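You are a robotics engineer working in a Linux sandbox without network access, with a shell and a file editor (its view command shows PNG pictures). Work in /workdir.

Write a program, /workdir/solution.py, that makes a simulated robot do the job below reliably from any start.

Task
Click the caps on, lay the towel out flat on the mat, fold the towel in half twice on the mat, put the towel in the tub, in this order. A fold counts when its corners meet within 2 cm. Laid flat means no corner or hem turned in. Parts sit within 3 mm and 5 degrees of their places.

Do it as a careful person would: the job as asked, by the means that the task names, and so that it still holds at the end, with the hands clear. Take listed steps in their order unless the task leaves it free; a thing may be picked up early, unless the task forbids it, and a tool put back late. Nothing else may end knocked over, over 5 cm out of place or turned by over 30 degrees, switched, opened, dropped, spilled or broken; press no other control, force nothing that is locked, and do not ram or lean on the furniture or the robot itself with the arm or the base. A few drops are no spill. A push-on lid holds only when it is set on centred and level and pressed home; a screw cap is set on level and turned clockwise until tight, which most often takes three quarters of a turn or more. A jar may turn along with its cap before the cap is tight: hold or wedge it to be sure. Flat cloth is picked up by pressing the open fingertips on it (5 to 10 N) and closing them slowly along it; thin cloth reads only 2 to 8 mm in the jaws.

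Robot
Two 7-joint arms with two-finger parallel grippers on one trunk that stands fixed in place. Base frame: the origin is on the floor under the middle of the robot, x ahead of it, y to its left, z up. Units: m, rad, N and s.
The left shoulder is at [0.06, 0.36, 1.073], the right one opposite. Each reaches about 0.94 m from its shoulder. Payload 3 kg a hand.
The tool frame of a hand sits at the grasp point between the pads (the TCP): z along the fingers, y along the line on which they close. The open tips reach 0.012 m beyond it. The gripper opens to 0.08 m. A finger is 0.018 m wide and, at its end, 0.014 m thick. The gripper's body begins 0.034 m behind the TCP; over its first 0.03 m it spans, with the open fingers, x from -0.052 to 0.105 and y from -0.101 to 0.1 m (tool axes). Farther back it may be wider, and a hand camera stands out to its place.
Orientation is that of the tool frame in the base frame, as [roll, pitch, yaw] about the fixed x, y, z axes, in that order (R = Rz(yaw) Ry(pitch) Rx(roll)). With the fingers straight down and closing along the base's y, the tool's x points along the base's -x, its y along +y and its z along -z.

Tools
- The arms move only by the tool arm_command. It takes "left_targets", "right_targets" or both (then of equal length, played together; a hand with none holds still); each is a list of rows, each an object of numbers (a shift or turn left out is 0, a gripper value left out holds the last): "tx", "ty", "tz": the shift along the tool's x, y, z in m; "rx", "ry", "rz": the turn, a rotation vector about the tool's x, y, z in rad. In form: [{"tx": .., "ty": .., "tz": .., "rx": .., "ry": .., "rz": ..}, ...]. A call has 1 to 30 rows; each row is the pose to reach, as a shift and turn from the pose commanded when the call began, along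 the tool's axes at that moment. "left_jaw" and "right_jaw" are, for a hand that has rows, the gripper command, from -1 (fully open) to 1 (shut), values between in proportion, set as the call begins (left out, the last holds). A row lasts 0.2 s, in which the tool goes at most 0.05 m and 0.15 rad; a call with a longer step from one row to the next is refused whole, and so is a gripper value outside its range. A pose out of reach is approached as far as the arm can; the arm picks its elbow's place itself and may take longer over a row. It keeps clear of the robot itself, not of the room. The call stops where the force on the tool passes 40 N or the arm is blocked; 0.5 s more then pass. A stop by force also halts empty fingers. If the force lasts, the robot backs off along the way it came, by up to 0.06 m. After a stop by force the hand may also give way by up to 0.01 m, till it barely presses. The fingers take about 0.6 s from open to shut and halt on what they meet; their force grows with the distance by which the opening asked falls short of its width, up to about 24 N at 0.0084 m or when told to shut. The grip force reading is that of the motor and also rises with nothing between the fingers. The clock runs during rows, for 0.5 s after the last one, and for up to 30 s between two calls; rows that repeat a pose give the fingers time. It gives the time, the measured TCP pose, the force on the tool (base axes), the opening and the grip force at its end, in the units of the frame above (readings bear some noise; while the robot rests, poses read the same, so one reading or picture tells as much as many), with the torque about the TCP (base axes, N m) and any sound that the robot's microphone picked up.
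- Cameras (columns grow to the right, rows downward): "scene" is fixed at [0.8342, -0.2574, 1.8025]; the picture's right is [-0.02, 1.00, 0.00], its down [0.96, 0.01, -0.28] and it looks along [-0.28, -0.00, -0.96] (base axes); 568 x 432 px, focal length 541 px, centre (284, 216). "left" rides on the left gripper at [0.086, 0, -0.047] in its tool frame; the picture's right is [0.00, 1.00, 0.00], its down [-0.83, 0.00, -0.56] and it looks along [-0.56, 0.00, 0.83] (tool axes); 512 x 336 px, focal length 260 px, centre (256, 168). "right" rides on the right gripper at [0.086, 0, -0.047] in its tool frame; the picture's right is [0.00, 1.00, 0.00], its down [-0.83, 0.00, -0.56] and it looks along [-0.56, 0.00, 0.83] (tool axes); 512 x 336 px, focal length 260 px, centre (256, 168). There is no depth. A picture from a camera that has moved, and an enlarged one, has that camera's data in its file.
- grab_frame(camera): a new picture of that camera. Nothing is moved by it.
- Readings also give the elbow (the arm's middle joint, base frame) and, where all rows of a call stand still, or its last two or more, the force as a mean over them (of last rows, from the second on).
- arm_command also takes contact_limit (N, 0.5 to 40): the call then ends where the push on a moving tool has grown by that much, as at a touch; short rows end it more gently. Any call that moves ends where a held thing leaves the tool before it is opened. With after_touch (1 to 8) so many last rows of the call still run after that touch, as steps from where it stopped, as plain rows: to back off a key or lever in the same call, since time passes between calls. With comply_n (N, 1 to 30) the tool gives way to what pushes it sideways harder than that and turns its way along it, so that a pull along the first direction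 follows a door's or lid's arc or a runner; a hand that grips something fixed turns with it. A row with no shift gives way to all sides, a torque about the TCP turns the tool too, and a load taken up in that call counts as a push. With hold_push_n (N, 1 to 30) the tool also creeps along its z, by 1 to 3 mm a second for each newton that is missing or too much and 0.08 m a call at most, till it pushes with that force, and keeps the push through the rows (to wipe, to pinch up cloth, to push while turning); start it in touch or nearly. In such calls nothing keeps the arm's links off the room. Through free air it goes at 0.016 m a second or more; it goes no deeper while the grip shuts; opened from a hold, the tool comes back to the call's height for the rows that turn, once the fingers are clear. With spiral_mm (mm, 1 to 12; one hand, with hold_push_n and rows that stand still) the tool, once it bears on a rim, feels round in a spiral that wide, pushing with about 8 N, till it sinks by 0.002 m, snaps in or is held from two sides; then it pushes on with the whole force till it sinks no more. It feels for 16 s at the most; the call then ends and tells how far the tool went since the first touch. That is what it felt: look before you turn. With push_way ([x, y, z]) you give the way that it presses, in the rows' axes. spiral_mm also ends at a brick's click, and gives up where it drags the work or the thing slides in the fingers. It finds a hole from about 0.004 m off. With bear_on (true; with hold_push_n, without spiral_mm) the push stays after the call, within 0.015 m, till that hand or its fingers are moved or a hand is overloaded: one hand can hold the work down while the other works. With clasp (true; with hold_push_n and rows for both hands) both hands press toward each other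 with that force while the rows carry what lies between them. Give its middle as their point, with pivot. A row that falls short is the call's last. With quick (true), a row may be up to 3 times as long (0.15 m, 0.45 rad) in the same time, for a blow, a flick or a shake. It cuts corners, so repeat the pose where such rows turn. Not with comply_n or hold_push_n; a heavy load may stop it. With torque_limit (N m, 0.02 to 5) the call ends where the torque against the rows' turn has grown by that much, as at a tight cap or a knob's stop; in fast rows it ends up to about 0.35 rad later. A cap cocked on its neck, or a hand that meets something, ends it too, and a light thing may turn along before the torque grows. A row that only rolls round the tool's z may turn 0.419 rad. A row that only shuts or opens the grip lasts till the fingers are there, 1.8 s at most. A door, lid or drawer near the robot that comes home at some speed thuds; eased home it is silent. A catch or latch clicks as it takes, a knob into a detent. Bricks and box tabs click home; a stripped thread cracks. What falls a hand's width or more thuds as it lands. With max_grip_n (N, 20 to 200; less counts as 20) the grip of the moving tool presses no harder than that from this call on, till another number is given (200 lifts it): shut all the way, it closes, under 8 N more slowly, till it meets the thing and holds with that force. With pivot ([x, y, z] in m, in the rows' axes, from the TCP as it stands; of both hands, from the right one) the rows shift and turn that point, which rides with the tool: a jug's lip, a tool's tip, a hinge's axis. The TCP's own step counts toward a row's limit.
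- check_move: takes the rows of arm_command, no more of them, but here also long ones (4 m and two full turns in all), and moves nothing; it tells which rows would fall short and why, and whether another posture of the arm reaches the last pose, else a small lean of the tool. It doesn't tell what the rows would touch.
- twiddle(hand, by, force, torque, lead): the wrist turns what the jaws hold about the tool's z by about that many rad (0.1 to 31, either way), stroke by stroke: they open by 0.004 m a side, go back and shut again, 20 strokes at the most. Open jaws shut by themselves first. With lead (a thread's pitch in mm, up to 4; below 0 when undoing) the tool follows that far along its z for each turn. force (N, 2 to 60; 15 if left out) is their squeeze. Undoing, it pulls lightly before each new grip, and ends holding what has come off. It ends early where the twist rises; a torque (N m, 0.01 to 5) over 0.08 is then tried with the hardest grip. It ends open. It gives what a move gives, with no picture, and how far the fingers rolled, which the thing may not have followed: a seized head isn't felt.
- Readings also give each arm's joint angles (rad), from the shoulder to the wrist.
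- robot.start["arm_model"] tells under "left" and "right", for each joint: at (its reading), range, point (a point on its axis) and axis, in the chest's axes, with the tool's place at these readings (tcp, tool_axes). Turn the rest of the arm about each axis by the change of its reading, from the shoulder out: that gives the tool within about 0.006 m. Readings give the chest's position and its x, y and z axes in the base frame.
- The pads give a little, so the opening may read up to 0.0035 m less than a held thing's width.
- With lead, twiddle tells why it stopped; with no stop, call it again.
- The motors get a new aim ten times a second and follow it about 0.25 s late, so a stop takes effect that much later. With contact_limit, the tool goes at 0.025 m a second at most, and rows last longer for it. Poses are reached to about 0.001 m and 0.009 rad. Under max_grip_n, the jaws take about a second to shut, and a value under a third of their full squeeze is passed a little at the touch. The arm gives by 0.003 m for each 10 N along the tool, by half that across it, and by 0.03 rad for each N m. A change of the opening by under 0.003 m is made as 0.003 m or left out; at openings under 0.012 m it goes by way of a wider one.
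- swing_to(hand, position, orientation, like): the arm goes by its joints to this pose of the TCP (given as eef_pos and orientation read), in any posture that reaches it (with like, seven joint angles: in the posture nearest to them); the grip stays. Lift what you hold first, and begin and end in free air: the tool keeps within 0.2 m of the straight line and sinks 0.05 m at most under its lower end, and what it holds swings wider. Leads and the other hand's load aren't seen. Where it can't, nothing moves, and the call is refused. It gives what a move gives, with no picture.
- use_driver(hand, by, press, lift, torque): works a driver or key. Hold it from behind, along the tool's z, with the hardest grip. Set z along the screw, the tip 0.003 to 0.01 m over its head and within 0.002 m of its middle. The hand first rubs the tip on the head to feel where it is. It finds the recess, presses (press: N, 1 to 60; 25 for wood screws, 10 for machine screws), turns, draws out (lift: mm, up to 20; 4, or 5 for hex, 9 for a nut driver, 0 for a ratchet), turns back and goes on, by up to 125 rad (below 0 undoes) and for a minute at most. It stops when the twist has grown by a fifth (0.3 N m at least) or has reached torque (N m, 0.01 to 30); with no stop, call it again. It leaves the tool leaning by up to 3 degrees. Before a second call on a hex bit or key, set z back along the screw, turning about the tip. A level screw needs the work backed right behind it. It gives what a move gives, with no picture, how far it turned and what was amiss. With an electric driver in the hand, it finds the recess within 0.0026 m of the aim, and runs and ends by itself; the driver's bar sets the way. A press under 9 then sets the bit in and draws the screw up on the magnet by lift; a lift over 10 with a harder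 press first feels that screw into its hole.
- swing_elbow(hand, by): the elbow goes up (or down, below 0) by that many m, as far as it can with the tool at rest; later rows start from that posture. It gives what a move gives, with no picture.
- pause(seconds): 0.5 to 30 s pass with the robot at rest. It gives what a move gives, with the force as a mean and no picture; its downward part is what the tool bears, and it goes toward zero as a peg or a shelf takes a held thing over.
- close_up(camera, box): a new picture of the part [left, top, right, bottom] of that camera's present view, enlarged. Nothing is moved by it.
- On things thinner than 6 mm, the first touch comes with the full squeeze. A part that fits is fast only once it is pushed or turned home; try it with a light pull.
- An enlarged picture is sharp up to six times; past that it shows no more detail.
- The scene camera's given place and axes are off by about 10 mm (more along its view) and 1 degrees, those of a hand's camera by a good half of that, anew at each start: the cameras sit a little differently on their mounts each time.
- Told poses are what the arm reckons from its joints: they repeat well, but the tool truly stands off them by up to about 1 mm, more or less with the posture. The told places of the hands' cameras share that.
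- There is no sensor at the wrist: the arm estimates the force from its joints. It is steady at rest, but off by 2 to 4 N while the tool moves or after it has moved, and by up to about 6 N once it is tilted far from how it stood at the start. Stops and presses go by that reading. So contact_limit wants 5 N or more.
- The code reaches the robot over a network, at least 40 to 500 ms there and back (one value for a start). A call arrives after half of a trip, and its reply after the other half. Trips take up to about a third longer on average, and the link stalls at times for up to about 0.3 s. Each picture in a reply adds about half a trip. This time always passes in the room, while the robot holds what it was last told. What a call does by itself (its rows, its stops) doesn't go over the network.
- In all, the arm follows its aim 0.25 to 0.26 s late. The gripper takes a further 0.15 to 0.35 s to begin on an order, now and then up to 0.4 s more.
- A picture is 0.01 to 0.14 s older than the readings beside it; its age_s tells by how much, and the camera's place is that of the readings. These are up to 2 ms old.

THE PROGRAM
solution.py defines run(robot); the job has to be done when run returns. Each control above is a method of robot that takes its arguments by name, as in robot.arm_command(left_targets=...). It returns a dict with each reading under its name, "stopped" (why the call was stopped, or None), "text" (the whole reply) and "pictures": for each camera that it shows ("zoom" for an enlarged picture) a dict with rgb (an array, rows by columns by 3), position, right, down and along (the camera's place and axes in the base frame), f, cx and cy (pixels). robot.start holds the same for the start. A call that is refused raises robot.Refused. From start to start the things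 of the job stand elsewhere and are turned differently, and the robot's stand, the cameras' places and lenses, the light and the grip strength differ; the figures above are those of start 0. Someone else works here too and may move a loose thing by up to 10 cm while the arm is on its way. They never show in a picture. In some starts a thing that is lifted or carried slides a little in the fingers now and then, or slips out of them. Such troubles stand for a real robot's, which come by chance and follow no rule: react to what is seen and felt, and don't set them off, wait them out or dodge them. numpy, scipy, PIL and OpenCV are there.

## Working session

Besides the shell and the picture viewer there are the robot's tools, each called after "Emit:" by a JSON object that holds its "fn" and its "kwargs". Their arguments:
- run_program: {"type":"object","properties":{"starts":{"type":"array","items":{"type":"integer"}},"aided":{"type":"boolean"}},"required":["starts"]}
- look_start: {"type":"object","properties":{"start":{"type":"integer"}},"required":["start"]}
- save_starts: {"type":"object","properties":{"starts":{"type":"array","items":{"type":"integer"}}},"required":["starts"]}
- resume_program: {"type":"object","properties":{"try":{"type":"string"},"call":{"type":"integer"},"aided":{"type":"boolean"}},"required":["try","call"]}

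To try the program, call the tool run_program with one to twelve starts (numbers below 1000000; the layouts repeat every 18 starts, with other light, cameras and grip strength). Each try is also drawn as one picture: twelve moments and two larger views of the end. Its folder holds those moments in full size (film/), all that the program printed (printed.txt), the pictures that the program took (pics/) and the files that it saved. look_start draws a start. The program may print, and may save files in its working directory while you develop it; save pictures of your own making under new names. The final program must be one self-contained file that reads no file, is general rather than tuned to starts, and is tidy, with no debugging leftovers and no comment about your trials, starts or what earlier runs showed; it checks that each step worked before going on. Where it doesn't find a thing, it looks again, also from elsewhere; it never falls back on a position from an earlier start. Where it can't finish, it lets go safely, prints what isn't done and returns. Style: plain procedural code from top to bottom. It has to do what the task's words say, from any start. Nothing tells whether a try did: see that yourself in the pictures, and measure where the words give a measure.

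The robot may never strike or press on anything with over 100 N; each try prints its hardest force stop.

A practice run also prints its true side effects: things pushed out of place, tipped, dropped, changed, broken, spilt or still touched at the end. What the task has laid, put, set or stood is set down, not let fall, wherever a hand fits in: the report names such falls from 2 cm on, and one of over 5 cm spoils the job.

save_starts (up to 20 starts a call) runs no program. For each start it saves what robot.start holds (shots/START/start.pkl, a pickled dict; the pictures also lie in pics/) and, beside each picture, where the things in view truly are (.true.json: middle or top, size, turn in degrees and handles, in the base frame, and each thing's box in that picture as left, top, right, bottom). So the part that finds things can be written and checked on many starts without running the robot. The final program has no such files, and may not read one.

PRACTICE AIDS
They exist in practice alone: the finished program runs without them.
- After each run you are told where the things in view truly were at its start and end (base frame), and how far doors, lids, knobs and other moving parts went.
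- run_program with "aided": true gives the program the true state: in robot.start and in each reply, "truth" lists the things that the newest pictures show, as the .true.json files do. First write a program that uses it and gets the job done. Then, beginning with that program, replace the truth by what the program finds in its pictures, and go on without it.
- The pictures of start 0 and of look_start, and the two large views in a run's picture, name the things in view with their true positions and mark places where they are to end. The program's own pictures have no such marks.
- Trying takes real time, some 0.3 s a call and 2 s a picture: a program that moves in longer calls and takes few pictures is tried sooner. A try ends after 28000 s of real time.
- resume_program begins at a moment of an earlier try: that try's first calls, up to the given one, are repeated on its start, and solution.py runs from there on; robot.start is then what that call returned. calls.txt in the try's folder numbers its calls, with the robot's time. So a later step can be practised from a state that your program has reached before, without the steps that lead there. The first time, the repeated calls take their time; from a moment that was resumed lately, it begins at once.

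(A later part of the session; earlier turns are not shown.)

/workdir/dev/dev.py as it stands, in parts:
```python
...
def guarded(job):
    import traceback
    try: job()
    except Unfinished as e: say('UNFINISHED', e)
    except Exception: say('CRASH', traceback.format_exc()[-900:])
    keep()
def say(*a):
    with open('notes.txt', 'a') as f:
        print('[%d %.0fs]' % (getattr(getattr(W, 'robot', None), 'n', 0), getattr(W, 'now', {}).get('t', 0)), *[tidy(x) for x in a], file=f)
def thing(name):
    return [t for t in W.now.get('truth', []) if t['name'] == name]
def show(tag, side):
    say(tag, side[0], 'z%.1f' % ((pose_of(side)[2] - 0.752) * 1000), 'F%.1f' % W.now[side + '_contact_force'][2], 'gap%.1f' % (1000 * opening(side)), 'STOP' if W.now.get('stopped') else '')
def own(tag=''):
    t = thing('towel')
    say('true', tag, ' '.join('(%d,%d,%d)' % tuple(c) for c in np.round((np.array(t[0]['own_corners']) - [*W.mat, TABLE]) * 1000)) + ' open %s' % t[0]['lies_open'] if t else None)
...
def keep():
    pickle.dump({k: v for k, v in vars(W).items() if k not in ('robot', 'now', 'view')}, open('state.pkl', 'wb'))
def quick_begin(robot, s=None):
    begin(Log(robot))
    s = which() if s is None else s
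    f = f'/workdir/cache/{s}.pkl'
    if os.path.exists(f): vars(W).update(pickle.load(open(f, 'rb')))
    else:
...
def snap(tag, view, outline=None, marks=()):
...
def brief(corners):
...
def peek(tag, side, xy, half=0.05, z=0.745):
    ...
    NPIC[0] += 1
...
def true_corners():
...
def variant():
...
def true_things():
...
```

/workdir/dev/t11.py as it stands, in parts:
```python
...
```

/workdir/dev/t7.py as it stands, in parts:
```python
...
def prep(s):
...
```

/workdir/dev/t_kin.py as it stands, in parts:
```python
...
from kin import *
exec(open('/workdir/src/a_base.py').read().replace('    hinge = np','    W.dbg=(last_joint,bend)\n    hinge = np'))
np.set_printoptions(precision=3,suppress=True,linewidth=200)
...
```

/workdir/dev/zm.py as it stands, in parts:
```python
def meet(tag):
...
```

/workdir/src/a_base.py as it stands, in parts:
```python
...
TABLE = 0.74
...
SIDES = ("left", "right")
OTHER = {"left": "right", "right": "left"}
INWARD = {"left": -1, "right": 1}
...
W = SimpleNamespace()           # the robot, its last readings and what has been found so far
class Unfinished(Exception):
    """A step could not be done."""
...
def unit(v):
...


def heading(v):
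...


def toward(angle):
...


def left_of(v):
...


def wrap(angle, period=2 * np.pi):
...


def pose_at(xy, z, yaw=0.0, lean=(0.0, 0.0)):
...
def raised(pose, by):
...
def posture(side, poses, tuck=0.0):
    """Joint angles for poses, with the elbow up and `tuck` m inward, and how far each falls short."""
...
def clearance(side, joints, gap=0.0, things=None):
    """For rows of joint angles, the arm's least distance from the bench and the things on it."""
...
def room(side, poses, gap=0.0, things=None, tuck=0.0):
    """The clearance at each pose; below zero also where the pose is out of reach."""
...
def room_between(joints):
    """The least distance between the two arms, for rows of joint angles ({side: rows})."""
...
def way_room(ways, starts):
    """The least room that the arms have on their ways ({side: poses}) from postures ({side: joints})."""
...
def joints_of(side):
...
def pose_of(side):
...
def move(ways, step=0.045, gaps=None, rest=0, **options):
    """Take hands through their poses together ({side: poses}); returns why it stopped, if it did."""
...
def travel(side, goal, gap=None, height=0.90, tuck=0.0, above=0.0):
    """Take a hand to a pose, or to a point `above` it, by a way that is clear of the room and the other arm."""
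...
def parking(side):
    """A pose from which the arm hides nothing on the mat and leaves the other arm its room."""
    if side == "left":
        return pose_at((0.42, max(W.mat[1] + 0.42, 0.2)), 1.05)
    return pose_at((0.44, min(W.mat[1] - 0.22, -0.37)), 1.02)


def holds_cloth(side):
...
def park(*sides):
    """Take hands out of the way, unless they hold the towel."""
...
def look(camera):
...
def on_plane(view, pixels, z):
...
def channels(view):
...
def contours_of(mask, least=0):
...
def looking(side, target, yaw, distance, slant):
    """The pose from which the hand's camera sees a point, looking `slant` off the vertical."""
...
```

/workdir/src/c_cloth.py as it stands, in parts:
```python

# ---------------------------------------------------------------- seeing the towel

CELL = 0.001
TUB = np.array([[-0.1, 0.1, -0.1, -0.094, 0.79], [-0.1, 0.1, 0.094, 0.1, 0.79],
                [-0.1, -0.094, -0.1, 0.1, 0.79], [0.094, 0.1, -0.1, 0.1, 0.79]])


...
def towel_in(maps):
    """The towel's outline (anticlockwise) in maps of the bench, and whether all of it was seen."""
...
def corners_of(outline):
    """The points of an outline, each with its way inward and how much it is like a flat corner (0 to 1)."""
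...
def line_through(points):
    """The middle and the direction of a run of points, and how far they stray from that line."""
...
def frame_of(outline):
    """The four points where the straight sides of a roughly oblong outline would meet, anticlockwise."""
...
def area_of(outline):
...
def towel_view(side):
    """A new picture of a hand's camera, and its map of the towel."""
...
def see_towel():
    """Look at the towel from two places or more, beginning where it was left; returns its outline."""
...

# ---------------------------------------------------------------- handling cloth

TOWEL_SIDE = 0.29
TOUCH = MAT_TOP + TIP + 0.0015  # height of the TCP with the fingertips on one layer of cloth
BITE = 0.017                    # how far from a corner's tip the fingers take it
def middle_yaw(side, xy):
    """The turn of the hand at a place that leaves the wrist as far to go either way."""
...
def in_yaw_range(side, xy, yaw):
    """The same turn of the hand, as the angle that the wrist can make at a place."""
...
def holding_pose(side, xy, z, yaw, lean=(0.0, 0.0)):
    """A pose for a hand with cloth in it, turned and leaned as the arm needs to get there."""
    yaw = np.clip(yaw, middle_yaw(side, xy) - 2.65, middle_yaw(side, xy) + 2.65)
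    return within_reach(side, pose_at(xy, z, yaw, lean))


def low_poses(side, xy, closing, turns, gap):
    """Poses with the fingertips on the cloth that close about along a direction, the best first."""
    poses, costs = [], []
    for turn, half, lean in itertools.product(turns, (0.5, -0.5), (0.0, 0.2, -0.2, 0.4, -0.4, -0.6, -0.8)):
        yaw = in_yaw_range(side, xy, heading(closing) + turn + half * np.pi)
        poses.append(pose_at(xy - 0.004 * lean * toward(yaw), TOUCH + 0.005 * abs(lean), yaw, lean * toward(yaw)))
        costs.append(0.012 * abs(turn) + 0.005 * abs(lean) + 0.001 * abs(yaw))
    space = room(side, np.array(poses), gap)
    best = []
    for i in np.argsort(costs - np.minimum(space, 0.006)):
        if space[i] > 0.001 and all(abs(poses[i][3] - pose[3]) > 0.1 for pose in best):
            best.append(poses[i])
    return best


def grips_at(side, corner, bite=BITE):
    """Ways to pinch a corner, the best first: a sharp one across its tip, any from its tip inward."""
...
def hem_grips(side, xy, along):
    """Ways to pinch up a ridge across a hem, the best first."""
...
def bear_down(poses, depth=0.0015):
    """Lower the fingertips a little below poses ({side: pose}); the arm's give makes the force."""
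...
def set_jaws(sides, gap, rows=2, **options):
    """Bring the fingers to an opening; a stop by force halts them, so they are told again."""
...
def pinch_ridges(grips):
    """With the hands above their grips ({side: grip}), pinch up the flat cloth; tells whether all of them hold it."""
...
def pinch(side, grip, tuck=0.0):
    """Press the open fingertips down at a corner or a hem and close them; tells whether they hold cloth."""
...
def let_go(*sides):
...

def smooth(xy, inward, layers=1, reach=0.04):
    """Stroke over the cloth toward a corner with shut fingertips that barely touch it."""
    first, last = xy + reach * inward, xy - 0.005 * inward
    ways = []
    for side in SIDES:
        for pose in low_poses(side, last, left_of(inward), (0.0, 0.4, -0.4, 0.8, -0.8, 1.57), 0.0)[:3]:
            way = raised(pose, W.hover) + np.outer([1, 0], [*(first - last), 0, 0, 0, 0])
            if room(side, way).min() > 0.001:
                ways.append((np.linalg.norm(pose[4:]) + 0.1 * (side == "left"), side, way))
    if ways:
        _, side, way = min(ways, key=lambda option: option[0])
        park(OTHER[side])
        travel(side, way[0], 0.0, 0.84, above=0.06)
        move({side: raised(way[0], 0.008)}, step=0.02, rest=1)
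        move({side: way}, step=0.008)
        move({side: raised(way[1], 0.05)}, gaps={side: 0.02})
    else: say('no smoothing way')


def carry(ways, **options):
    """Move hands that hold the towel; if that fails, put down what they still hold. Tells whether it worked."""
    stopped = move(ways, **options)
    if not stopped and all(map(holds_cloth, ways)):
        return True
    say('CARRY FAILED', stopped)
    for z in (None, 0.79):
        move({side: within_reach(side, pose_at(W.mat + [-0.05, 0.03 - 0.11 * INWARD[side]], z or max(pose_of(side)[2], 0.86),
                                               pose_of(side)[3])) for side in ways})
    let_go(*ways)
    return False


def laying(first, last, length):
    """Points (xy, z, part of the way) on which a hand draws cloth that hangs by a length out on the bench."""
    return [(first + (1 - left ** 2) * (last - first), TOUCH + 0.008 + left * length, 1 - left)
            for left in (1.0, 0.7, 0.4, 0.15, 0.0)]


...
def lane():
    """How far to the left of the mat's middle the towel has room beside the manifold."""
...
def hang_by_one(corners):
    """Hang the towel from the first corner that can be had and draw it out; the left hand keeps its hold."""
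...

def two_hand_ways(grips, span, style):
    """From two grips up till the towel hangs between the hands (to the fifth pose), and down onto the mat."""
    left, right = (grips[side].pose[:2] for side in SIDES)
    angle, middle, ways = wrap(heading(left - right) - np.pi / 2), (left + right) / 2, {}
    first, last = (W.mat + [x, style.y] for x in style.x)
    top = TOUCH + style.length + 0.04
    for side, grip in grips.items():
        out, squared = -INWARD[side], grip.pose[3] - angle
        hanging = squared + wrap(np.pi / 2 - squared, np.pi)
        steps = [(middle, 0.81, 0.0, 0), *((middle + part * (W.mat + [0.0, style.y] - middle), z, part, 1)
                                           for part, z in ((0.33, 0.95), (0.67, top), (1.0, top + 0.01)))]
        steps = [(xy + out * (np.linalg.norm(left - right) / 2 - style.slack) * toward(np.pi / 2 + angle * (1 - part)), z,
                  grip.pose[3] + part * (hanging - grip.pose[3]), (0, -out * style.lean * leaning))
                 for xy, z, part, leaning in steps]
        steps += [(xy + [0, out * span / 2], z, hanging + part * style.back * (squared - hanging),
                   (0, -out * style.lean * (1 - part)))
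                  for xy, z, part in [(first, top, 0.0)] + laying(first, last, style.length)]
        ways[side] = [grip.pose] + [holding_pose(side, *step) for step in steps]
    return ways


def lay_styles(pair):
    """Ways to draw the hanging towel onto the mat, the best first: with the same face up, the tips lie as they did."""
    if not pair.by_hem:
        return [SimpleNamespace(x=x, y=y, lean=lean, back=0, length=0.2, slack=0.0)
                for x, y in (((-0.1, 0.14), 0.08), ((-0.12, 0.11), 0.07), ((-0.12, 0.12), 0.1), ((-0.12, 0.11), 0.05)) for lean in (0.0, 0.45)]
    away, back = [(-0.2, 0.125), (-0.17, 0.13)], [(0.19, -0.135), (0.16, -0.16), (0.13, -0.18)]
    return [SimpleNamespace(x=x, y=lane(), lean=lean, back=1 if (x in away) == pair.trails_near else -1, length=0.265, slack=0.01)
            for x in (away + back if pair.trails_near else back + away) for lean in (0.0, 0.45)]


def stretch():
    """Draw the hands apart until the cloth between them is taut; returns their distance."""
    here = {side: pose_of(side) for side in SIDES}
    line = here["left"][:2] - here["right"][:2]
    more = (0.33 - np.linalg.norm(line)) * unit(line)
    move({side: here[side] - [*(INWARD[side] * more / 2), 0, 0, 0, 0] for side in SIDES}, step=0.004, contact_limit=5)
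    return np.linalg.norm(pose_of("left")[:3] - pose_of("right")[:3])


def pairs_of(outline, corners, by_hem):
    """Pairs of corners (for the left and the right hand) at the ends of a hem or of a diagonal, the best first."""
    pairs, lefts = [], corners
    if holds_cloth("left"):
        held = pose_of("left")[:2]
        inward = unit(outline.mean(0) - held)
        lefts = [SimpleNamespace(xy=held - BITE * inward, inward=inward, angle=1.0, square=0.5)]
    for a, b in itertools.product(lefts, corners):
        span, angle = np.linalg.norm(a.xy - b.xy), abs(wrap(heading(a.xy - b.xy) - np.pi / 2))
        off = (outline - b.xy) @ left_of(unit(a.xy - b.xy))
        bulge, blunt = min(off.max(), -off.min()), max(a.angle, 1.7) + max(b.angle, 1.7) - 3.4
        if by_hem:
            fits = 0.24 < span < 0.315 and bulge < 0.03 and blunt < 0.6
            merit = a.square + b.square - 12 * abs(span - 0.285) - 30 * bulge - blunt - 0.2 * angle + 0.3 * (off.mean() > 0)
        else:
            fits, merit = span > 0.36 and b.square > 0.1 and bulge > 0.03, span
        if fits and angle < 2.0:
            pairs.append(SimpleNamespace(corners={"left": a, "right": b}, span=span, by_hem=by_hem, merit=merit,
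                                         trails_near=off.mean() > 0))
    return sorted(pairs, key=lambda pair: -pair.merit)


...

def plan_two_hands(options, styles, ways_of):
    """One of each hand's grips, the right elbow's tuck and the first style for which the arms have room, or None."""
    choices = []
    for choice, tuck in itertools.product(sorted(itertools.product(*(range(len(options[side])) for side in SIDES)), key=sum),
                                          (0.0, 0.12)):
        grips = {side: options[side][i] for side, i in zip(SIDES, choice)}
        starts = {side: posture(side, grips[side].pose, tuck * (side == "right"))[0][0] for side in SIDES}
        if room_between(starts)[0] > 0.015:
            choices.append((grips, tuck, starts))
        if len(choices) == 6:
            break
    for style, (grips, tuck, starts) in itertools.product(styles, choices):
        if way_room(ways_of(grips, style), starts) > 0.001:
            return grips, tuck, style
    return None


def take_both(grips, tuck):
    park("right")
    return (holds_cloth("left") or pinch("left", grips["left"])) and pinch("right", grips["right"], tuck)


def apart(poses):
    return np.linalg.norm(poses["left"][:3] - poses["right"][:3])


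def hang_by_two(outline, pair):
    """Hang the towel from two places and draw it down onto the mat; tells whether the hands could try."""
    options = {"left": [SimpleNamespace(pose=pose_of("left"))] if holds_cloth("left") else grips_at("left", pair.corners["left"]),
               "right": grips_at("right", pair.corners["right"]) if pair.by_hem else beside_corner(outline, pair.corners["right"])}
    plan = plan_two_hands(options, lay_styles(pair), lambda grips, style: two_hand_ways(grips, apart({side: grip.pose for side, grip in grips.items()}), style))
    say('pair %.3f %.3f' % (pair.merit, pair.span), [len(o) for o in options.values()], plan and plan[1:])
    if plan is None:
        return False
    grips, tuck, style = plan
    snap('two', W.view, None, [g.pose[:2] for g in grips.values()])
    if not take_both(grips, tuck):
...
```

View /workdir/pics/m.png

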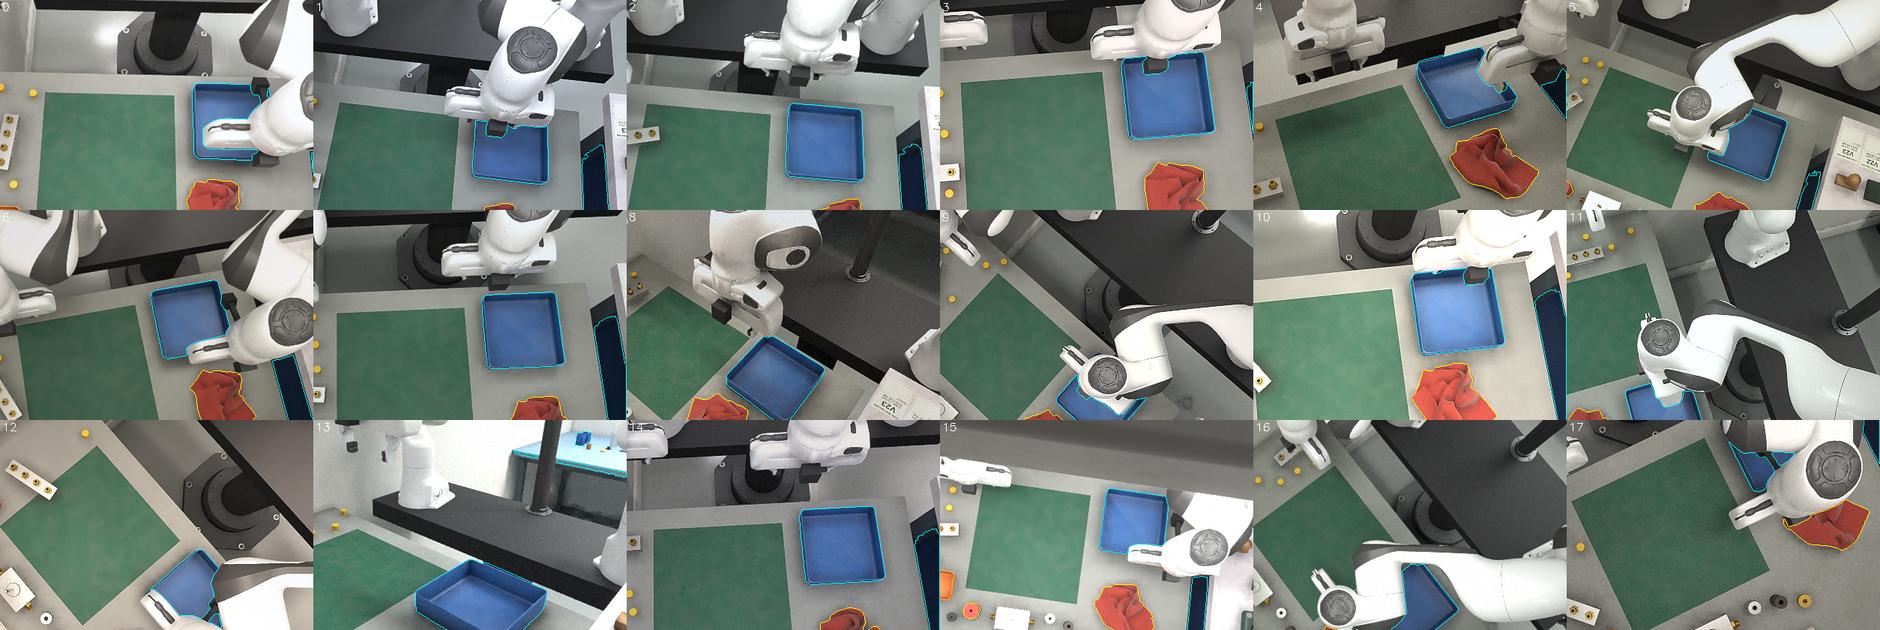

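```bash
cd /workdir; cp src/c_cloth.py dev/c_cloth_v4.py; python3 - <<'E'
s=open('src/a_base.py').read()
s=s.replace('''        return pose_at((0.42, max(W.mat[1] + 0.42, 0.2)), 1.05)''','''        return pose_at((0.38, W.mat[1] + 0.56), 1.08, -np.pi / 2)''')
open('src/a_base.py','w').write(s)

s=open('src/c_cloth.py').read()
s=s.replace('''TUB = np.array([[-0.1, 0.1, -0.1, -0.094, 0.79], [-0.1, 0.1, 0.094, 0.1, 0.79],
                [-0.1, -0.094, -0.1, 0.1, 0.79], [0.094, 0.1, -0.1, 0.1, 0.79]])
''','''TUB_RIM = 0.79
TUB = np.array([[-0.1, 0.1, -0.1, -0.094, TUB_RIM], [-0.1, 0.1, 0.094, 0.1, TUB_RIM],
                [-0.1, -0.094, -0.1, 0.1, TUB_RIM], [0.094, 0.1, -0.1, 0.1, TUB_RIM]])
''')
s=s.replace("seeing the towel\n","seeing the towel and the tub\n")
a=s.index('# ---------------------------------------------------------------- handling cloth')
s=s[:a]+'''def tub_in(view):
    """The tub's middle and turn, from the outline that its rim and its base make in a picture, or None."""
    r, g, b = channels(view)
    for pixels in contours_of((b - r > 0.25 * b + 4) & (b - g > 0.12 * b), 2000):
        levels = np.stack([on_plane(view, pixels[::3], z) for z in (TUB_RIM, TABLE)])

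        def misfit(x):
            return abs((levels - x[:2]) @ np.array([toward(x[2]), left_of(toward(x[2]))]).T).max(2).min(0) - 0.1

        middle, _, degrees = cv2.minAreaRect(np.float32(levels[0]))
        fit = least_squares(misfit, [*middle, np.radians(degrees)], loss="cauchy", f_scale=0.003)
        if np.mean(abs(fit.fun) < 0.005) > 0.6:
            return fit.x[:2], wrap(fit.x[2], np.pi / 2)
    return None


def see_tub():
    """Look for the tub, first from where the left hand parks; returns how far it has moved."""
    for aim in (None, (-0.1, 0.35), (0.1, 0.35), (-0.1, 0.15)):
        if aim:
            travel("left", looking("left", W.mat + aim, -np.pi / 2, 0.45, 0.5))
        else:
            park("left")
        tub = tub_in(look("left"))
        if tub:
            before, W.things["tub"] = W.things.get("tub", tub)[0], (*tub, TUB)
            say('tub', tub[0] - W.mat, tub[1], [np.array(t['centre'][:2]) - W.mat for t in thing('tub') if 'centre' in t])
            park("left")
            return np.linalg.norm(tub[0] - before)
    raise Unfinished("the tub was not found")


'''+s[a:]
s=s.replace("middle_yaw(side, xy) - 2.65, middle_yaw(side, xy) + 2.65","middle_yaw(side, xy) - 2.45, middle_yaw(side, xy) + 2.45")
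s=s.replace("0.001 * abs(yaw))","0.001 * abs(yaw - middle_yaw(side, xy)))")
a=s.index('def smooth('); b=s.index('def carry(')
s=s[:a]+'''def plan_hands(options, styles, ways_of):
    """One of each hand's grips, the right elbow's tuck and the first style for which the arms have room, or None."""
    choices, resting = [], {side: joints_of(side) for side in SIDES}
    ranks = sorted(itertools.product(*(range(len(grips)) for grips in options.values())), key=sum)
    for choice, tuck in itertools.product(ranks, (0.0, 0.12)):
        grips = {side: options[side][i] for side, i in zip(options, choice)}
        starts = {side: posture(side, grip.pose, tuck * (side == "right"))[0][0] for side, grip in grips.items()}
        if room_between({**resting, **starts})[0] > 0.015:
            choices.append((grips, tuck, starts))
        if len(choices) == 8:
            break
    for style, (grips, tuck, starts) in itertools.product(styles, choices):
        if way_room(ways_of(grips, style), starts) > 0.001:
            return grips, tuck, style
    return None


def go_above(poses, gap, tuck):
    """Take the hands to just above their poses ({side: pose}), the left one first."""
    park("right" if "left" in poses else "left")
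    for side, pose in sorted(poses.items()):
        travel(side, pose, gap, 0.85, tuck * (side == "right"), 0.035)


def stroke(paths, across):
    """Draw the shut fingertips along paths ({side: rows of x, y and the height over one layer}); tells whether they could."""
    def ways_of(grips, _=None):
        return {side: np.c_[paths[side] - [*paths[side][-1][:2], 0], np.zeros((len(paths[side]), 3))] + grip.pose
                for side, grip in grips.items()}

    options = {side: [SimpleNamespace(pose=pose) for pose in low_poses(side, path[-1][:2], across[side], (0.0, 0.4, -0.4, 0.8, -0.8), 0.0)]
               for side, path in paths.items()}
    plan = plan_hands(options, [None], ways_of)
    if plan is None:
        say('NO STROKE', [len(o) for o in options.values()])
        return False
    ways = ways_of(plan[0])
    go_above({side: way[0] for side, way in ways.items()}, 0.0, plan[1])
    bear_down({side: way[0] for side, way in ways.items()}, 0.0)
    move({side: way[1:] for side, way in ways.items()}, step=0.006)
    move({side: raised(way[-1], 0.05) for side, way in ways.items()}, gaps=dict.fromkeys(ways, 0.02))
    return True


'''+s[b:]
a=s.index('def plan_two_hands'); b=s.index('def take_both')
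s=s[:a]+s[b:]
s=s.replace('plan_two_hands','plan_hands')
s=s.replace('''    return [(first + (1 - left ** 2) * (last - first), TOUCH + 0.008 + left * length, 1 - left)
            for left in (1.0, 0.7, 0.4, 0.15, 0.0)]''','''    return [(first + gone * (last - first), TOUCH + 0.008 + left * length, 1 - left)
            for gone, left in ((0.0, 1.0), (0.38, 0.7), (0.64, 0.35), (0.88, 0.05), (1.0, 0.0))]''')
a=s.index('def stretch'); b=s.index('def pairs_of')
s=s[:a]+'''def apart(poses):
    return np.linalg.norm(poses["left"][:3] - poses["right"][:3])


def stretch():
    """Draw the hands apart until the hem between them is taut."""
    for limit in (5, 6, 7):
        here = {side: pose_of(side) for side in SIDES}
        if apart(here) < 0.273:
            more = (0.3 - apart(here)) * unit(here["left"][:2] - here["right"][:2])
            move({side: here[side] - [*(INWARD[side] * more / 2), 0, 0, 0, 0] for side in SIDES}, step=0.004, contact_limit=limit)


'''+s[b:]
a=s.index('def pairs_of')
s=s[:a]+'''def hem_pairs(outline, corners):
    """Pairs of corners (for the left and the right hand) at the ends of a hem, the best first."""
    pairs = []
    for a, b in itertools.product([held_corner(outline)] if holds_cloth("left") else corners, corners):
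        span, angle = np.linalg.norm(a.xy - b.xy), abs(wrap(heading(a.xy - b.xy) - np.pi / 2))
        off = (outline - b.xy) @ left_of(unit(a.xy - b.xy))
        bulge, blunt = min(off.max(), -off.min()), max(a.angle, 1.7) + max(b.angle, 1.7) - 3.4
        if 0.24 < span < 0.315 and bulge < 0.03 and blunt < 0.9 and angle < 2.0:
            merit = a.square + b.square - 12 * abs(span - 0.285) - 30 * bulge - blunt - 0.4 * angle
            pairs.append(SimpleNamespace(left=a, right=b, merit=merit, trails_near=off.mean() > 0))
    return sorted(pairs, key=lambda pair: -pair.merit)


def held_corner(outline):
    held = pose_of("left")[:2]
    inward = unit(outline.mean(0) - held)
    return SimpleNamespace(xy=held - BITE * inward, inward=inward, angle=1.0, square=0.5)


def beside_corner(outline, corner):
    """Grips for the right hand on the hems beside a corner: hung from there, the two layers do not end alike."""
    grips = []
    for way in (1, -1):
        middle, along, stray = line_through(outline[(corner.index + way * np.arange(10, 100)) % len(outline)])
        if stray < 0.005:
            grips += hem_grips("right", middle + 0.02 * along + 0.02 * way * left_of(along), along)
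    return grips


def hang_by_two(options, styles, taut):
    """Hang the towel from one of each hand's grips and draw it down onto the mat; tells whether the hands could try."""
    if holds_cloth("left"):
        options["left"] = [SimpleNamespace(pose=pose_of("left"))]
    plan = plan_hands(options, styles, two_hand_ways)
    say('pair', [len(o) for o in options.values()], plan and ([g.pose[3] for g in plan[0].values()], plan[1:]))
    if plan is None:
        return False
    grips, tuck, style = plan
    snap('two', W.view, None, [g.pose[:2] for g in grips.values()])
    park("right")
    if not ((holds_cloth("left") or pinch("left", grips["left"])) and pinch("right", grips["right"], tuck)):
        return True
    W.towel = W.mat + [0.0, style.y]
    if not carry({side: way[1:5] for side, way in two_hand_ways(grips, style).items()}):
        return True
    if taut:
        stretch()
    span, options = apart({side: pose_of(side) for side in SIDES}) - W.ease, []
    say('hang %.3f' % span)
    for style in [style] + styles:
        ways = {side: [pose_of(side)] + way[5:] for side, way in two_hand_ways(grips, style, span).items()}
        options.append((min(way_room(ways, {side: joints_of(side) for side in SIDES}), 0.001), ways))
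        if options[-1][0] == 0.001:
            break
    space, ways = max(options, key=lambda option: option[0])
    if space < 0.001 or len(options) > 1: say('lay', space, style)
    if carry({side: way[1] for side, way in ways.items()}, rest=3) and carry({side: way[2:] for side, way in ways.items()}, step=0.03):
        let_go(*(SIDES if taut else ["right"]))
    return True


def hang_by_hem(pair):
    options = {"left": [] if holds_cloth("left") else grips_at("left", pair.left), "right": grips_at("right", pair.right)}
    return hang_by_two(options, hem_styles(pair.trails_near), True)


def named(frame):
    """The corners of an oblong, as {side: (near, far)}."""
    near_right, far_right, far_left, near_left = np.roll(frame, -np.argmin(frame.sum(1)), 0)
    return {"left": np.array([near_left, far_left]), "right": np.array([near_right, far_right])}


def smooth(outline, ends, hem):
    """Draw out the ripples behind the near (0) or far (1) hem, and stroke its two corners flat."""
    paths, across = {}, {}
    for side in SIDES:
        corner = ends[side][hem]
        edges = corner - np.array([ends[side][1 - hem], ends[OTHER[side]][hem]])
        lengths = np.linalg.norm(edges, axis=1)
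        ways, short = edges / lengths[:, None], np.maximum(TOWEL_SIDE - lengths, 0) * [1.0, 0.5]
        pull, outward = (short + 0.004 * (short > 0.003)) @ ways, unit(ways.sum(0))
        start = corner - 0.045 * outward
        paths[side] = np.array([[*start, -0.001], [*(start + pull), -0.001], [*(start + pull + 0.004 * outward), W.hover],
                                [*(corner + pull + 0.01 * outward), W.hover]])
        across[side] = left_of(outward)
    return stroke(paths, across)


def spread_towel():
    """Lay the towel out flat on the mat; returns its corners."""
    last, strokes = None, []
    for _ in range(W.rounds):
        outline = see_towel()
        corners, cover, ends = corners_of(outline), area_of(outline) / TOWEL_SIDE ** 2, named(frame_of(outline))
        frame = np.stack([ends[side] for side in SIDES])
        hems, sides = (np.linalg.norm(np.diff(frame, axis=axis), axis=-1).ravel() for axis in (0, 1))
        off, lacking = abs(np.r_[hems, sides] - TOWEL_SIDE).max(), np.linalg.norm(outline - frame[:, :, None], axis=-1).min(-1)
        say('SEEN %.3f' % cover, hems.round(3), sides.round(3), lacking.ravel().round(3), brief(corners)); own()
        if cover > 0.88 and off < 0.035 and lacking.max() < 0.022 and abs(frame - W.mat).max() < 0.19:
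            snap('flat', W.view, outline, frame.reshape(-1, 2))
            if cover > 0.975 and off < 0.008 and lacking.max() < 0.007:
                return ends
            hem = int(np.argmax(lacking.max(0) - hems - 0.006 * np.bincount(np.array(strokes, int), minlength=2)))
            if len(strokes) < 4 and smooth(outline, ends, hem):
                strokes.append(hem); say('smoothed', hem)
                continue
        strokes = []
        tail = max(corners, key=lambda corner: np.linalg.norm(corner.xy - pose_of("left")[:2]))
        kite = np.linalg.norm(tail.xy - pose_of("left")[:2]) > 0.35 and tail.square > 0.1
        if (last == "aslant" or cover > 0.62) and any(map(hang_by_hem, hem_pairs(outline, corners)[:3])):
            last = last if holds_cloth("left") else "hem"
        elif not holds_cloth("left"):
            start = W.mat + [0.12, 0.3] if last in ("one", "tips") else W.towel
            hang_by_one(sorted(corners, key=lambda corner: 0.2 * abs(corner.angle - 1.57) - corner.square - 4 * np.linalg.norm(corner.xy - start)))
            last = "one"
        elif kite and hang_by_two({"right": beside_corner(outline, tail)}, doubling_styles(), False):
            last = "aslant"
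        else:
            snap('letgo', W.view, outline)
            if last == "one" and hang_by_two({"right": grips_at("right", tail)}, doubling_styles(), False):
                last = "tips"
            let_go("left")
    outline = see_towel(); snap('last', W.view, outline); own('last')
    raise Unfinished("the towel does not lie flat")
'''
a=s.index('def lay_styles'); b=s.index('def apart')
s=s[:a]+'''def doubling_styles():
    """Ways to draw the towel onto the mat when it hangs doubled."""
    return [SimpleNamespace(x=x, y=y, lean=lean, back=0, length=0.2, slack=0.0)
            for x, y in (((-0.1, 0.14), 0.08), ((-0.12, 0.11), 0.07), ((-0.12, 0.12), 0.1), ((-0.12, 0.11), 0.05))
            for lean in (0.0, 0.45)]


def hem_styles(trails_near):
    """Ways to draw the towel onto the mat when it hangs by a hem; with the same face up, the tips lie as they did."""
    away, back = [(-0.2, 0.12), (-0.17, 0.125)], [(0.19, -0.13), (0.16, -0.15), (0.13, -0.165)]
    return [SimpleNamespace(x=x, y=lane(), lean=lean, back=1 if (x in away) == trails_near else -1, length=0.265, slack=0.01)
            for x in (away + back if trails_near else back + away) for lean in (0.0, 0.45)]


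'''+s[b:]
s=s.replace("def two_hand_ways(grips, span, style):","def two_hand_ways(grips, style, span=None):")
s=s.replace("    top = TOUCH + style.length + 0.04\n","    top, span = TOUCH + style.length + 0.04, span or np.linalg.norm(left - right) + style.slack\n")
s=s.replace("{side: options[side][i] for side, i in zip(options, choice)}","{side: options[side][i] for side, i in zip(options, choice)}")
open('src/c_cloth.py','w').write(s)
E
cat > src/d_fold.py <<'E'


# ---------------------------------------------------------------- folding

FOLDED = 0.143                  # the width of the doubled towel when its hems meet
SCOOP = 0.05                    # the opening with which the fingers gather both layers at an end
PRESSED = -0.0005               # the height of a stroke that takes the upper of two layers along


def see_folded(aim):
    """The outline of the folded towel, seen from straight above a point."""
    park("left")
    travel("right", looking("right", aim, np.pi, 0.32, 0.05), 0.08)
    outline, whole = towel_in([towel_view("right")])
    return outline if whole else see_towel()


def first_fold_ways(grips, last):
    """From grips on both side hems up till the halves hang together (to the fourth pose), and down toward the robot."""
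    left, right = (grips[side].pose[:2] for side in SIDES)
    middle, half, angle = (left + right) / 2, np.linalg.norm(left - right) / 2, wrap(heading(left - right) - np.pi / 2)
    first = W.mat + last + [0.15, 0.0]
    steps = [(middle, TOUCH + 0.06, 0), (middle, TOUCH + 0.13, 0), (first, TOUCH + 0.165, 1)]
    steps += [(xy, z, 1) for xy, z, _ in laying(first, W.mat + last, 0.145)]
    return {side: [grip.pose] + [holding_pose(side, xy - INWARD[side] * half * toward(np.pi / 2 + angle * (1 - part)),
                                              z + grip.pose[2] - TOUCH, grip.pose[3] - part * angle, grip.pose[4:])
                                 for xy, z, part in steps]
            for side, grip in grips.items()}


def first_fold(ends):
    """Lift the towel by the middles of its side hems and lay it down doubled, with the upper half a little short."""
    options = {side: hem_grips(side, (near + far) / 2 + W.bias * along + 0.02 * INWARD[side] * left_of(along), along)
               for side, (near, far) in ends.items() for along in [unit(far - near)]}
    plan = plan_hands(options, strip_places(), first_fold_ways)
    say('fold plan', [len(o) for o in options.values()], plan and ([g.pose[3:] for g in plan[0].values()], plan[1:]))
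    if plan is None:
        return False
    grips, tuck, last = plan
    ways, W.towel = first_fold_ways(grips, last), W.mat + last + [0.07, 0.0]
    go_above({side: grip.pose for side, grip in grips.items()}, grips["left"].gap, tuck)
    if not pinch_ridges(grips):
        let_go(*SIDES)
        return False
    if not (carry({side: way[1:4] for side, way in ways.items()}, step=0.025, rest=2)
            and carry({side: way[4:] for side, way in ways.items()}, step=0.02)):
        return False
    set_jaws(SIDES, 0.03, max_grip_n=200)
    move({side: pose_of(side) + [[0, 0, 0.001, 0, 0, 0], [-0.045, 0, -0.001, 0, 0, 0], [-0.05, 0, 0.06, 0, 0, 0]] for side in SIDES}, step=0.015)
    return True


def strip_places():
    """Places for the first fold, from the mat's middle, that leave room for the second one."""
    places = []
    for turned, y, x in itertools.product((False, True), (lane(), 0.03, -0.02), (-0.03, 0.0, -0.07, -0.11, -0.15)):
        ends = W.mat + [[x + 0.065, y - 0.145], [x + 0.065, y + 0.145]]
        if y >= lane() - 0.02 and len(places) < 4 and second_fold_plan(*ends[::-1 if turned else 1]):
            places.append((x, y))
    return places


def see_strip():
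    """The far corners of the doubled towel ({side: xy}), how much wider than it should be it is there, and its ends."""
    outline = see_folded(W.towel + [0.03, 0.0])
    ends = named(frame_of(outline))
    sideways = unit(ends["left"][0] - ends["right"][0])
    ahead = -left_of(sideways)
    tips = {side: outline[np.argmax(outline @ (ahead - 0.6 * INWARD[side] * sideways))] for side in SIDES}
    wider = {side: (tips[side] - ends[side][0]) @ ahead - FOLDED for side in SIDES}
    snap('strip', W.view, outline, tips.values()); say('strip', [t - W.mat for t in tips.values()], list(wider.values())); meet('strip')
    return SimpleNamespace(tips=tips, wider=wider, ends=ends, ahead=ahead, sideways=sideways, area=area_of(outline))


def slide_upper(strip, shifts):
    """Press on the upper layer of the doubled towel near both ends and slide it ({side: by})."""
    paths = {}
    for side, shift in shifts.items():
        middle = strip.ends[side][0] + 0.075 * strip.ahead + 0.025 * INWARD[side] * strip.sideways
        paths[side] = np.array([[*(middle - shift / 2), PRESSED], [*(middle + shift / 2), PRESSED]])
    return stroke(paths, dict.fromkeys(SIDES, strip.ahead))


def match_hems():
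    """Slide the upper half till its corners show beyond the lower ones, and back onto them; returns the strip or None."""
    lower = see_strip()
    for _ in range(3):
        if not 0.45 < lower.area / TOWEL_SIDE ** 2 < 0.68:
            return None
        strip, shifts = lower, {side: 2 * max(lower.wider[side], 0.0) + 0.014 for side in SIDES}
        for _ in range(3):
            if max(shifts.values()) > 0 and slide_upper(strip, {side: shifts[side] * lower.ahead for side in SIDES}):
                strip = see_strip()
                shifts = {side: 0.015 * ((strip.tips[side] - lower.tips[side]) @ lower.ahead < 0.005) for side in SIDES}
        slide_upper(strip, {side: lower.tips[side] - strip.tips[side] for side in SIDES})
        strip = see_strip()
        if max(strip.wider.values()) < 0.006:
            return strip
        slide_upper(strip, {side: -(2 * max(strip.wider[side], 0.0) + 0.01) * strip.ahead for side in SIDES})
        lower = see_strip()
    return None


def second_fold_plan(start, end):
    """The way (and the elbow's tuck) on which the right hand gathers one end of the strip and turns it onto the other."""
    along = unit(end - start)
    held, goal = start + (SCOOP - 0.006) * along, end - (SCOOP - 0.006 - W.beyond) * along
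    for tuck, half in itertools.product((0.0, 0.12), (-0.5, 0.5)):
        yaw = in_yaw_range("right", start, heading(along) + half * np.pi)
        way = [pose_at(held - SCOOP / 2 * along, TOUCH + 0.0012, yaw, 0.05 * along), pose_at(held, TOUCH + 0.0012, yaw, 0.05 * along)]
        way += [pose_at(held + part * (goal - held), TOUCH + z, yaw, -tilt * along)
                for part, z, tilt in ((0.05, 0.05, 0.0), (0.23, 0.1, 0.3), (0.49, 0.115, 0.5), (0.77, 0.085, 0.5),
                                      (0.95, 0.04, 0.45), (1.0, 0.012, W.tilt))]
        joints = posture("right", way[0], tuck)[0]
        if clearance("right", joints, SCOOP)[0] > 0.001 and way_room({"right": way}, {"right": joints[0]}) > 0.001:
            return SimpleNamespace(way=way, tuck=tuck, along=along)
    return None


def second_fold(strip):
    """Gather both layers at one end of the strip and turn them over onto the other; returns the side that they went to."""
    middles = {side: strip.ends[side].mean(0) for side in SIDES}
    for side in SIDES:
        plan = second_fold_plan(middles[OTHER[side]], middles[side])
        if plan:
            break
    else:
        return None
    go_above({"right": plan.way[0]}, SCOOP, plan.tuck)
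    bear_down({"right": plan.way[0]}, 0.003); show('scoop down', 'right')
    for left in (2 / 3, 1 / 3, 0.0):
        move({"right": pose_of("right") + [*(SCOOP / 6 * plan.along), 0, 0, 0, 0]}, step=0.002, gaps={"right": left * SCOOP}, max_grip_n=200)
    set_jaws(["right"], 0.0, max_grip_n=20); show('scooped', 'right'); peek('scoop', 'right', middles[OTHER[side]], 0.09); meet('scoop')
    if not (carry({"right": plan.way[2:-1]}, step=0.02, rest=1) and carry({"right": plan.way[-1]}, step=0.01)):
        return None
    peek('landed', 'right', W.towel, 0.3); meet('landed')
    set_jaws(["right"], 0.04, max_grip_n=200)
    move({"right": pose_of("right") + [*(0.01 * plan.along), 0.05, 0, 0, 0]})
    W.towel = (3 * middles[side] + middles[OTHER[side]]) / 4
    return side


# ---------------------------------------------------------------- into the tub

def tub_way(pose, inward, turns):
    """From a grip on the corners up and over the tub (to the fifth pose), and down along one of its diagonals."""
    middle, yaw, _ = W.things["tub"]
    turn = wrap(yaw + np.pi / 4 - heading(inward), np.pi / 2) + turns * np.pi / 2
    trailing = toward(heading(inward) + turn)
    steps = [(pose[:2] + ahead * inward, z, pose[3], part * pose[4:]) for ahead, z, part in ((0.01, 0.8, 1), (0.06, 0.9, 0.5), (0.08, 1.0, 0))]
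    steps += [(middle + ahead * trailing, z, pose[3] + turn) for ahead, z in ((0.03, 1.0), (0.03, 0.92), (0.0, 0.87), (-0.05, 0.81), (-0.072, 0.768))]
    return [pose] + [holding_pose("right", *step) for step in steps]


def put_in_tub(corner):
    """Take the folded towel by its four corners and lay it into the tub; tells whether the hand did so."""
    see_tub()
    options = {"right": [grip for grip in grips_at("right", corner, 0.028) if grip.across]}
    plan = plan_hands(options, (0, 1, -1), lambda grips, turns: {"right": tub_way(grips["right"].pose, corner.inward, turns)})
    say('tub plan', len(options['right']), plan and (plan[0]['right'].pose[3:], plan[1:]))
    if plan is None:
        return False
    grip, tuck, turns = plan[0]["right"], *plan[1:]
    if not pinch("right", grip, tuck):
        return False
    peek('stack', 'right', corner.xy, 0.08); meet('stack')
    if not carry({"right": tub_way(grip.pose, corner.inward, turns)[1:5]}, step=0.02):
        return False
    if see_tub() > 0.01 and not carry({"right": tub_way(grip.pose, corner.inward, turns)[4]}, step=0.02):
        return False
    meet('hung')
    if not carry({"right": tub_way(grip.pose, corner.inward, turns)[5:]}, step=0.015):
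        return False
    set_jaws(["right"], 0.03, max_grip_n=200)
    move({"right": raised(pose_of("right"), 0.09)}, step=0.02)
    W.towel = W.things["tub"][0]
    return True
E
cat > dev/w2.py <<'E'
def sides_of(outline):
    f = frame_of(outline); return np.linalg.norm(f - np.roll(f, 1, 0), axis=1)
def job():
    see_tub()
    ends = spread_towel(); keep()
    if not first_fold(ends): raise Unfinished('fold 1')
    strip = match_hems(); keep()
    if not strip: raise Unfinished('match')
    side = second_fold(strip)
    if not side: raise Unfinished('fold 2')
    outline = see_folded(W.towel); snap('fold2', W.view, outline); meet('FOLD2'); say('sides', sides_of(outline)); peek('fold2', 'right', W.towel, 0.1)
    C = true_corners()[:, :2]; order = np.argsort(true_corners()[:, 2])
    low = np.mean([strip.tips[side]], 0); k = np.argsort(np.linalg.norm(W.C1 - low, axis=1))
    shift = C[k[:2]].mean(0) - C[k[2:]].mean(0); say('shift', shift)
    if np.linalg.norm(shift) > 0.006:
        at = W.towel + [W.at, 0.0]
        stroke({'right': np.array([[*at, 0.0015], [*(at + shift), 0.0015]])}, {'right': np.array([1.0, 0])})
        outline = see_folded(W.towel); meet('SLID2'); say('sides', sides_of(outline)); peek('slid2', 'right', W.towel, 0.1)
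    ends = named(frame_of(outline)); xy = ends[side][1]
    corner = SimpleNamespace(xy=xy, inward=unit(unit(ends[side][0] - xy) + unit(ends[OTHER[side]][1] - xy)), angle=np.pi / 2, square=1.0)
    if not put_in_tub(corner): raise Unfinished('tub')
    outline = see_folded(W.towel); meet('TUB'); say('sides', sides_of(outline)); peek('tub', 'right', W.towel, 0.11)
_sf = second_fold
def second_fold(strip):
    W.C1 = true_corners()[:, :2]
    return _sf(strip)
def run(robot):
    v = variant()
    quick_begin(robot); true_things()
    W.towel = W.mat + [0.12, 0.33]; W.rounds = 9; W.hover = (0.001, 0.002)[v % 2]; W.ease = (0.0, 0.004)[v // 2 % 2]; W.bias = 0.006
    W.beyond = 0.005; W.tilt = (0.3, 0.15, 0.45)[v % 3]; W.at = (-0.045, 0.0)[v // 3 % 2]
    say('hover', W.hover, 'ease', W.ease, 'tilt', W.tilt, 'at', W.at)
    guarded(job)
E
cat > dev/t14.py <<'E'
exec(open('/workdir/dev/t11.py').read().split("if __name__")[0])
import time
W.beyond=0.005; W.tilt=0.3; W.bias=0.006; W.hover=0.001
for s in map(int,sys.argv[1:]):
    prep(s); t0=time.time(); P=strip_places(); out=[s,'park %.3f'%room('left',parking('left'))[0],np.round(P,3).tolist(),'%.1fs'%(time.time()-t0)]
    ends=named(W.mat+[0,lane()]+0.145*np.array([(-1,-1),(1,-1),(1,1),(-1,1)]))
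    options = {side: hem_grips(side, (near + far) / 2 + W.bias * along + 0.02 * INWARD[side] * left_of(along), along) for side, (near, far) in ends.items() for along in [unit(far - near)]}
    plan=plan_hands(options,P,first_fold_ways)
    if not plan: print(out,'NO FOLD1'); continue
    x,y=plan[2]; out+=['f1',round(x,2),round(y,3)]
    e=W.mat+[[x+.065,y-.145],[x+.065,y+.145]]
    side='left' if second_fold_plan(*e) else 'right'; out.append(side)
    corner=SimpleNamespace(xy=W.mat+[x+0.137,y-INWARD[side]*0.145],inward=unit([-1,INWARD[side]]),angle=1.57,square=1)
    options = {"right": [grip for grip in grips_at("right", corner, 0.028) if grip.across]}
    plan = plan_hands(options, (0, 1, -1), lambda grips, turns: {"right": tub_way(grips["right"].pose, corner.inward, turns)})
    out+=['tub',plan and (plan[0]['right'].pose[3:].round(2).tolist(),plan[1:])]
    out+=['look %.3f %.3f'%tuple(room('right',looking('right',a,np.pi,0.32,0.05))[0] for a in (W.mat+[x+.1,y],W.mat+[-.1,.325]))]
    # strokes
    got=[]
    def stroke_ok(paths,across):
        def ways_of(grips, _=None):
            return {side: np.c_[paths[side] - [*paths[side][-1][:2], 0], np.zeros((len(paths[side]), 3))] + grip.pose for side, grip in grips.items()}
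        options = {side: [SimpleNamespace(pose=pose) for pose in low_poses(side, path[-1][:2], across[side], (0.0, 0.4, -0.4, 0.8, -0.8), 0.0)] for side, path in paths.items()}
        plan=plan_hands(options,[None],ways_of); got.append(plan and [round(float(np.linalg.norm(g.pose[4:])),1) for g in plan[0].values()])
    stroke=stroke_ok
    for hem in (0,1): smooth(None,ends,hem)
    st=SimpleNamespace(ends=named(W.mat+[[x-.008,y-.145],[x+.137,y-.145],[x+.137,y+.145],[x-.008,y+.145]]),ahead=np.array([1.,0]),sideways=np.array([0,1.]))
    slide_upper(st,{k:np.array([0.04,0]) for k in SIDES})
    print(*out,got)
E
(python3 dev/t14.py 0 1 2 3 4 5 6 7 8 > /tmp/a.txt 2>&1 &  python3 dev/t14.py 9 10 11 12 13 14 15 16 17 > /tmp/b.txt 2>&1; wait); cat /tmp/a.txt /tmp/b.txt | sed 's/np.float64//g' | cut -c1-260
```

```text
0 park 0.150 [[-0.03, 0.0], [0.0, 0.0], [-0.07, 0.0], [-0.11, 0.0]] 0.3s f1 -0.03 0.0 left tub ([0.79, 0.0, 0.0], (0.0, 0)) look 0.190 0.165 [None, [0.6, 0.2], [0.4, 0.0]]
1 park 0.112 [[-0.07, 0.0], [-0.11, 0.0], [-0.15, 0.0], [-0.07, -0.02]] 1.1s f1 -0.07 0.0 left tub ([0.79, 0.0, 0.0], (0.0, 0)) look 0.081 0.165 [[0.4, 0.0], None, [0.0, 0.0]]
2 park 0.112 [[-0.03, 0.033], [0.0, 0.033], [-0.03, 0.03], [0.0, 0.03]] 0.5s f1 -0.03 0.033 left tub ([0.79, 0.0, 0.0], (0.0, 0)) look 0.110 0.165 [None, None, [0.0, 0.0]]
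3 park 0.112 [[-0.07, 0.0], [-0.11, 0.0], [-0.15, 0.0], [-0.07, -0.02]] 1.1s f1 -0.07 0.0 left tub ([0.79, 0.0, 0.0], (0.0, 0)) look 0.081 0.165 [[0.4, 0.0], [0.4, 0.2], [0.0, 0.2]]
4 park 0.066 [[0.0, 0.0], [-0.11, 0.0], [-0.15, 0.0], [-0.03, 0.03]] 0.4s f1 0.0 0.0 left tub ([0.79, 0.0, 0.0], (0.0, 0)) look 0.197 0.165 [None, [0.6, 0.0], [0.4, 0.0]]
5 park 0.112 [[-0.03, 0.0], [0.0, 0.0], [-0.15, 0.0], [-0.03, 0.03]] 0.4s f1 -0.03 0.0 left tub ([0.79, 0.0, 0.0], (0.0, 0)) look 0.160 0.165 [[0.4, 0.4], [0.0, 0.2], [0.0, 0.0]]
6 park 0.066 [[-0.07, 0.0], [-0.11, 0.0], [-0.15, 0.0], [-0.03, 0.03]] 0.4s f1 -0.07 0.0 left tub ([0.79, 0.0, 0.0], (0.0, 0)) look 0.241 0.165 [None, [0.6, 0.4], [0.0, 0.0]]
7 park 0.150 [[-0.07, 0.0], [-0.11, 0.0], [-0.15, 0.0], [-0.03, 0.03]] 0.3s f1 -0.07 0.0 left tub ([0.79, 0.0, 0.0], (0.0, 0)) look 0.154 0.165 [[0.2, 0.0], [0.4, 0.2], [0.0, 0.0]]
8 park 0.066 [[-0.03, 0.0], [0.0, 0.0], [-0.03, 0.03], [0.0, 0.03]] 0.4s f1 -0.03 0.0 left tub ([0.79, 0.0, 0.0], (0.0, 0)) look 0.221 0.165 [None, [0.0, 0.2], [0.0, 0.0]]
9 park 0.123 [[-0.03, 0.0], [0.0, 0.0], [-0.07, 0.0], [-0.11, 0.0]] 0.3s f1 -0.03 0.0 left tub ([0.79, 0.0, 0.0], (0.0, 0)) look 0.151 0.165 [None, [0.2, 0.2], [0.0, 0.0]]
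[10, 'park 0.150', [[0.0, 0.018], [0.0, 0.03], [0.0, 0.018], [0.0, 0.03]], '1.5s'] NO FOLD1
11 park 0.123 [[-0.03, 0.0], [0.0, 0.0], [-0.07, 0.0], [-0.11, 0.0]] 0.2s f1 -0.03 0.0 left tub ([0.79, 0.0, 0.0], (0.0, 0)) look 0.151 0.165 [None, [0.2, 0.2], [0.0, 0.0]]
[12, 'park 0.150', [[0.0, 0.014], [0.0, 0.03], [0.0, 0.014], [0.0, 0.03]], '1.9s'] NO FOLD1
[13, 'park 0.112', [], '2.7s'] NO FOLD1
14 park 0.123 [[-0.03, 0.0], [0.0, 0.0], [-0.07, 0.0], [-0.11, 0.0]] 0.2s f1 -0.03 0.0 left tub ([0.79, 0.0, 0.0], (0.0, 0)) look 0.151 0.165 [None, [0.2, 0.2], [0.0, 0.0]]
15 park 0.112 [[-0.03, 0.0], [0.0, 0.0], [-0.07, 0.0], [-0.11, 0.0]] 0.2s f1 -0.03 0.0 left tub ([0.79, 0.0, 0.0], (0.0, 0)) look 0.224 0.165 [None, [0.6, 0.2], [0.2, 0.0]]
16 park 0.112 [[-0.03, 0.0], [0.0, 0.0], [-0.07, 0.0], [-0.11, 0.0]] 0.2s f1 -0.03 0.0 left tub ([0.79, 0.0, 0.0], (0.0, 0)) look 0.090 0.165 [[0.4, 0.0], [0.4, 0.2], [0.0, 0.0]]
17 park 0.150 [[-0.03, 0.0], [0.0, 0.0], [-0.07, 0.0], [-0.11, 0.0]] 0.2s f1 -0.03 0.0 left tub ([0.79, 0.0, 0.0], (0.0, 0)) look 0.127 0.165 [[0.2, 0.0], [0.2, 0.2], [0.0, 0.0]]
```

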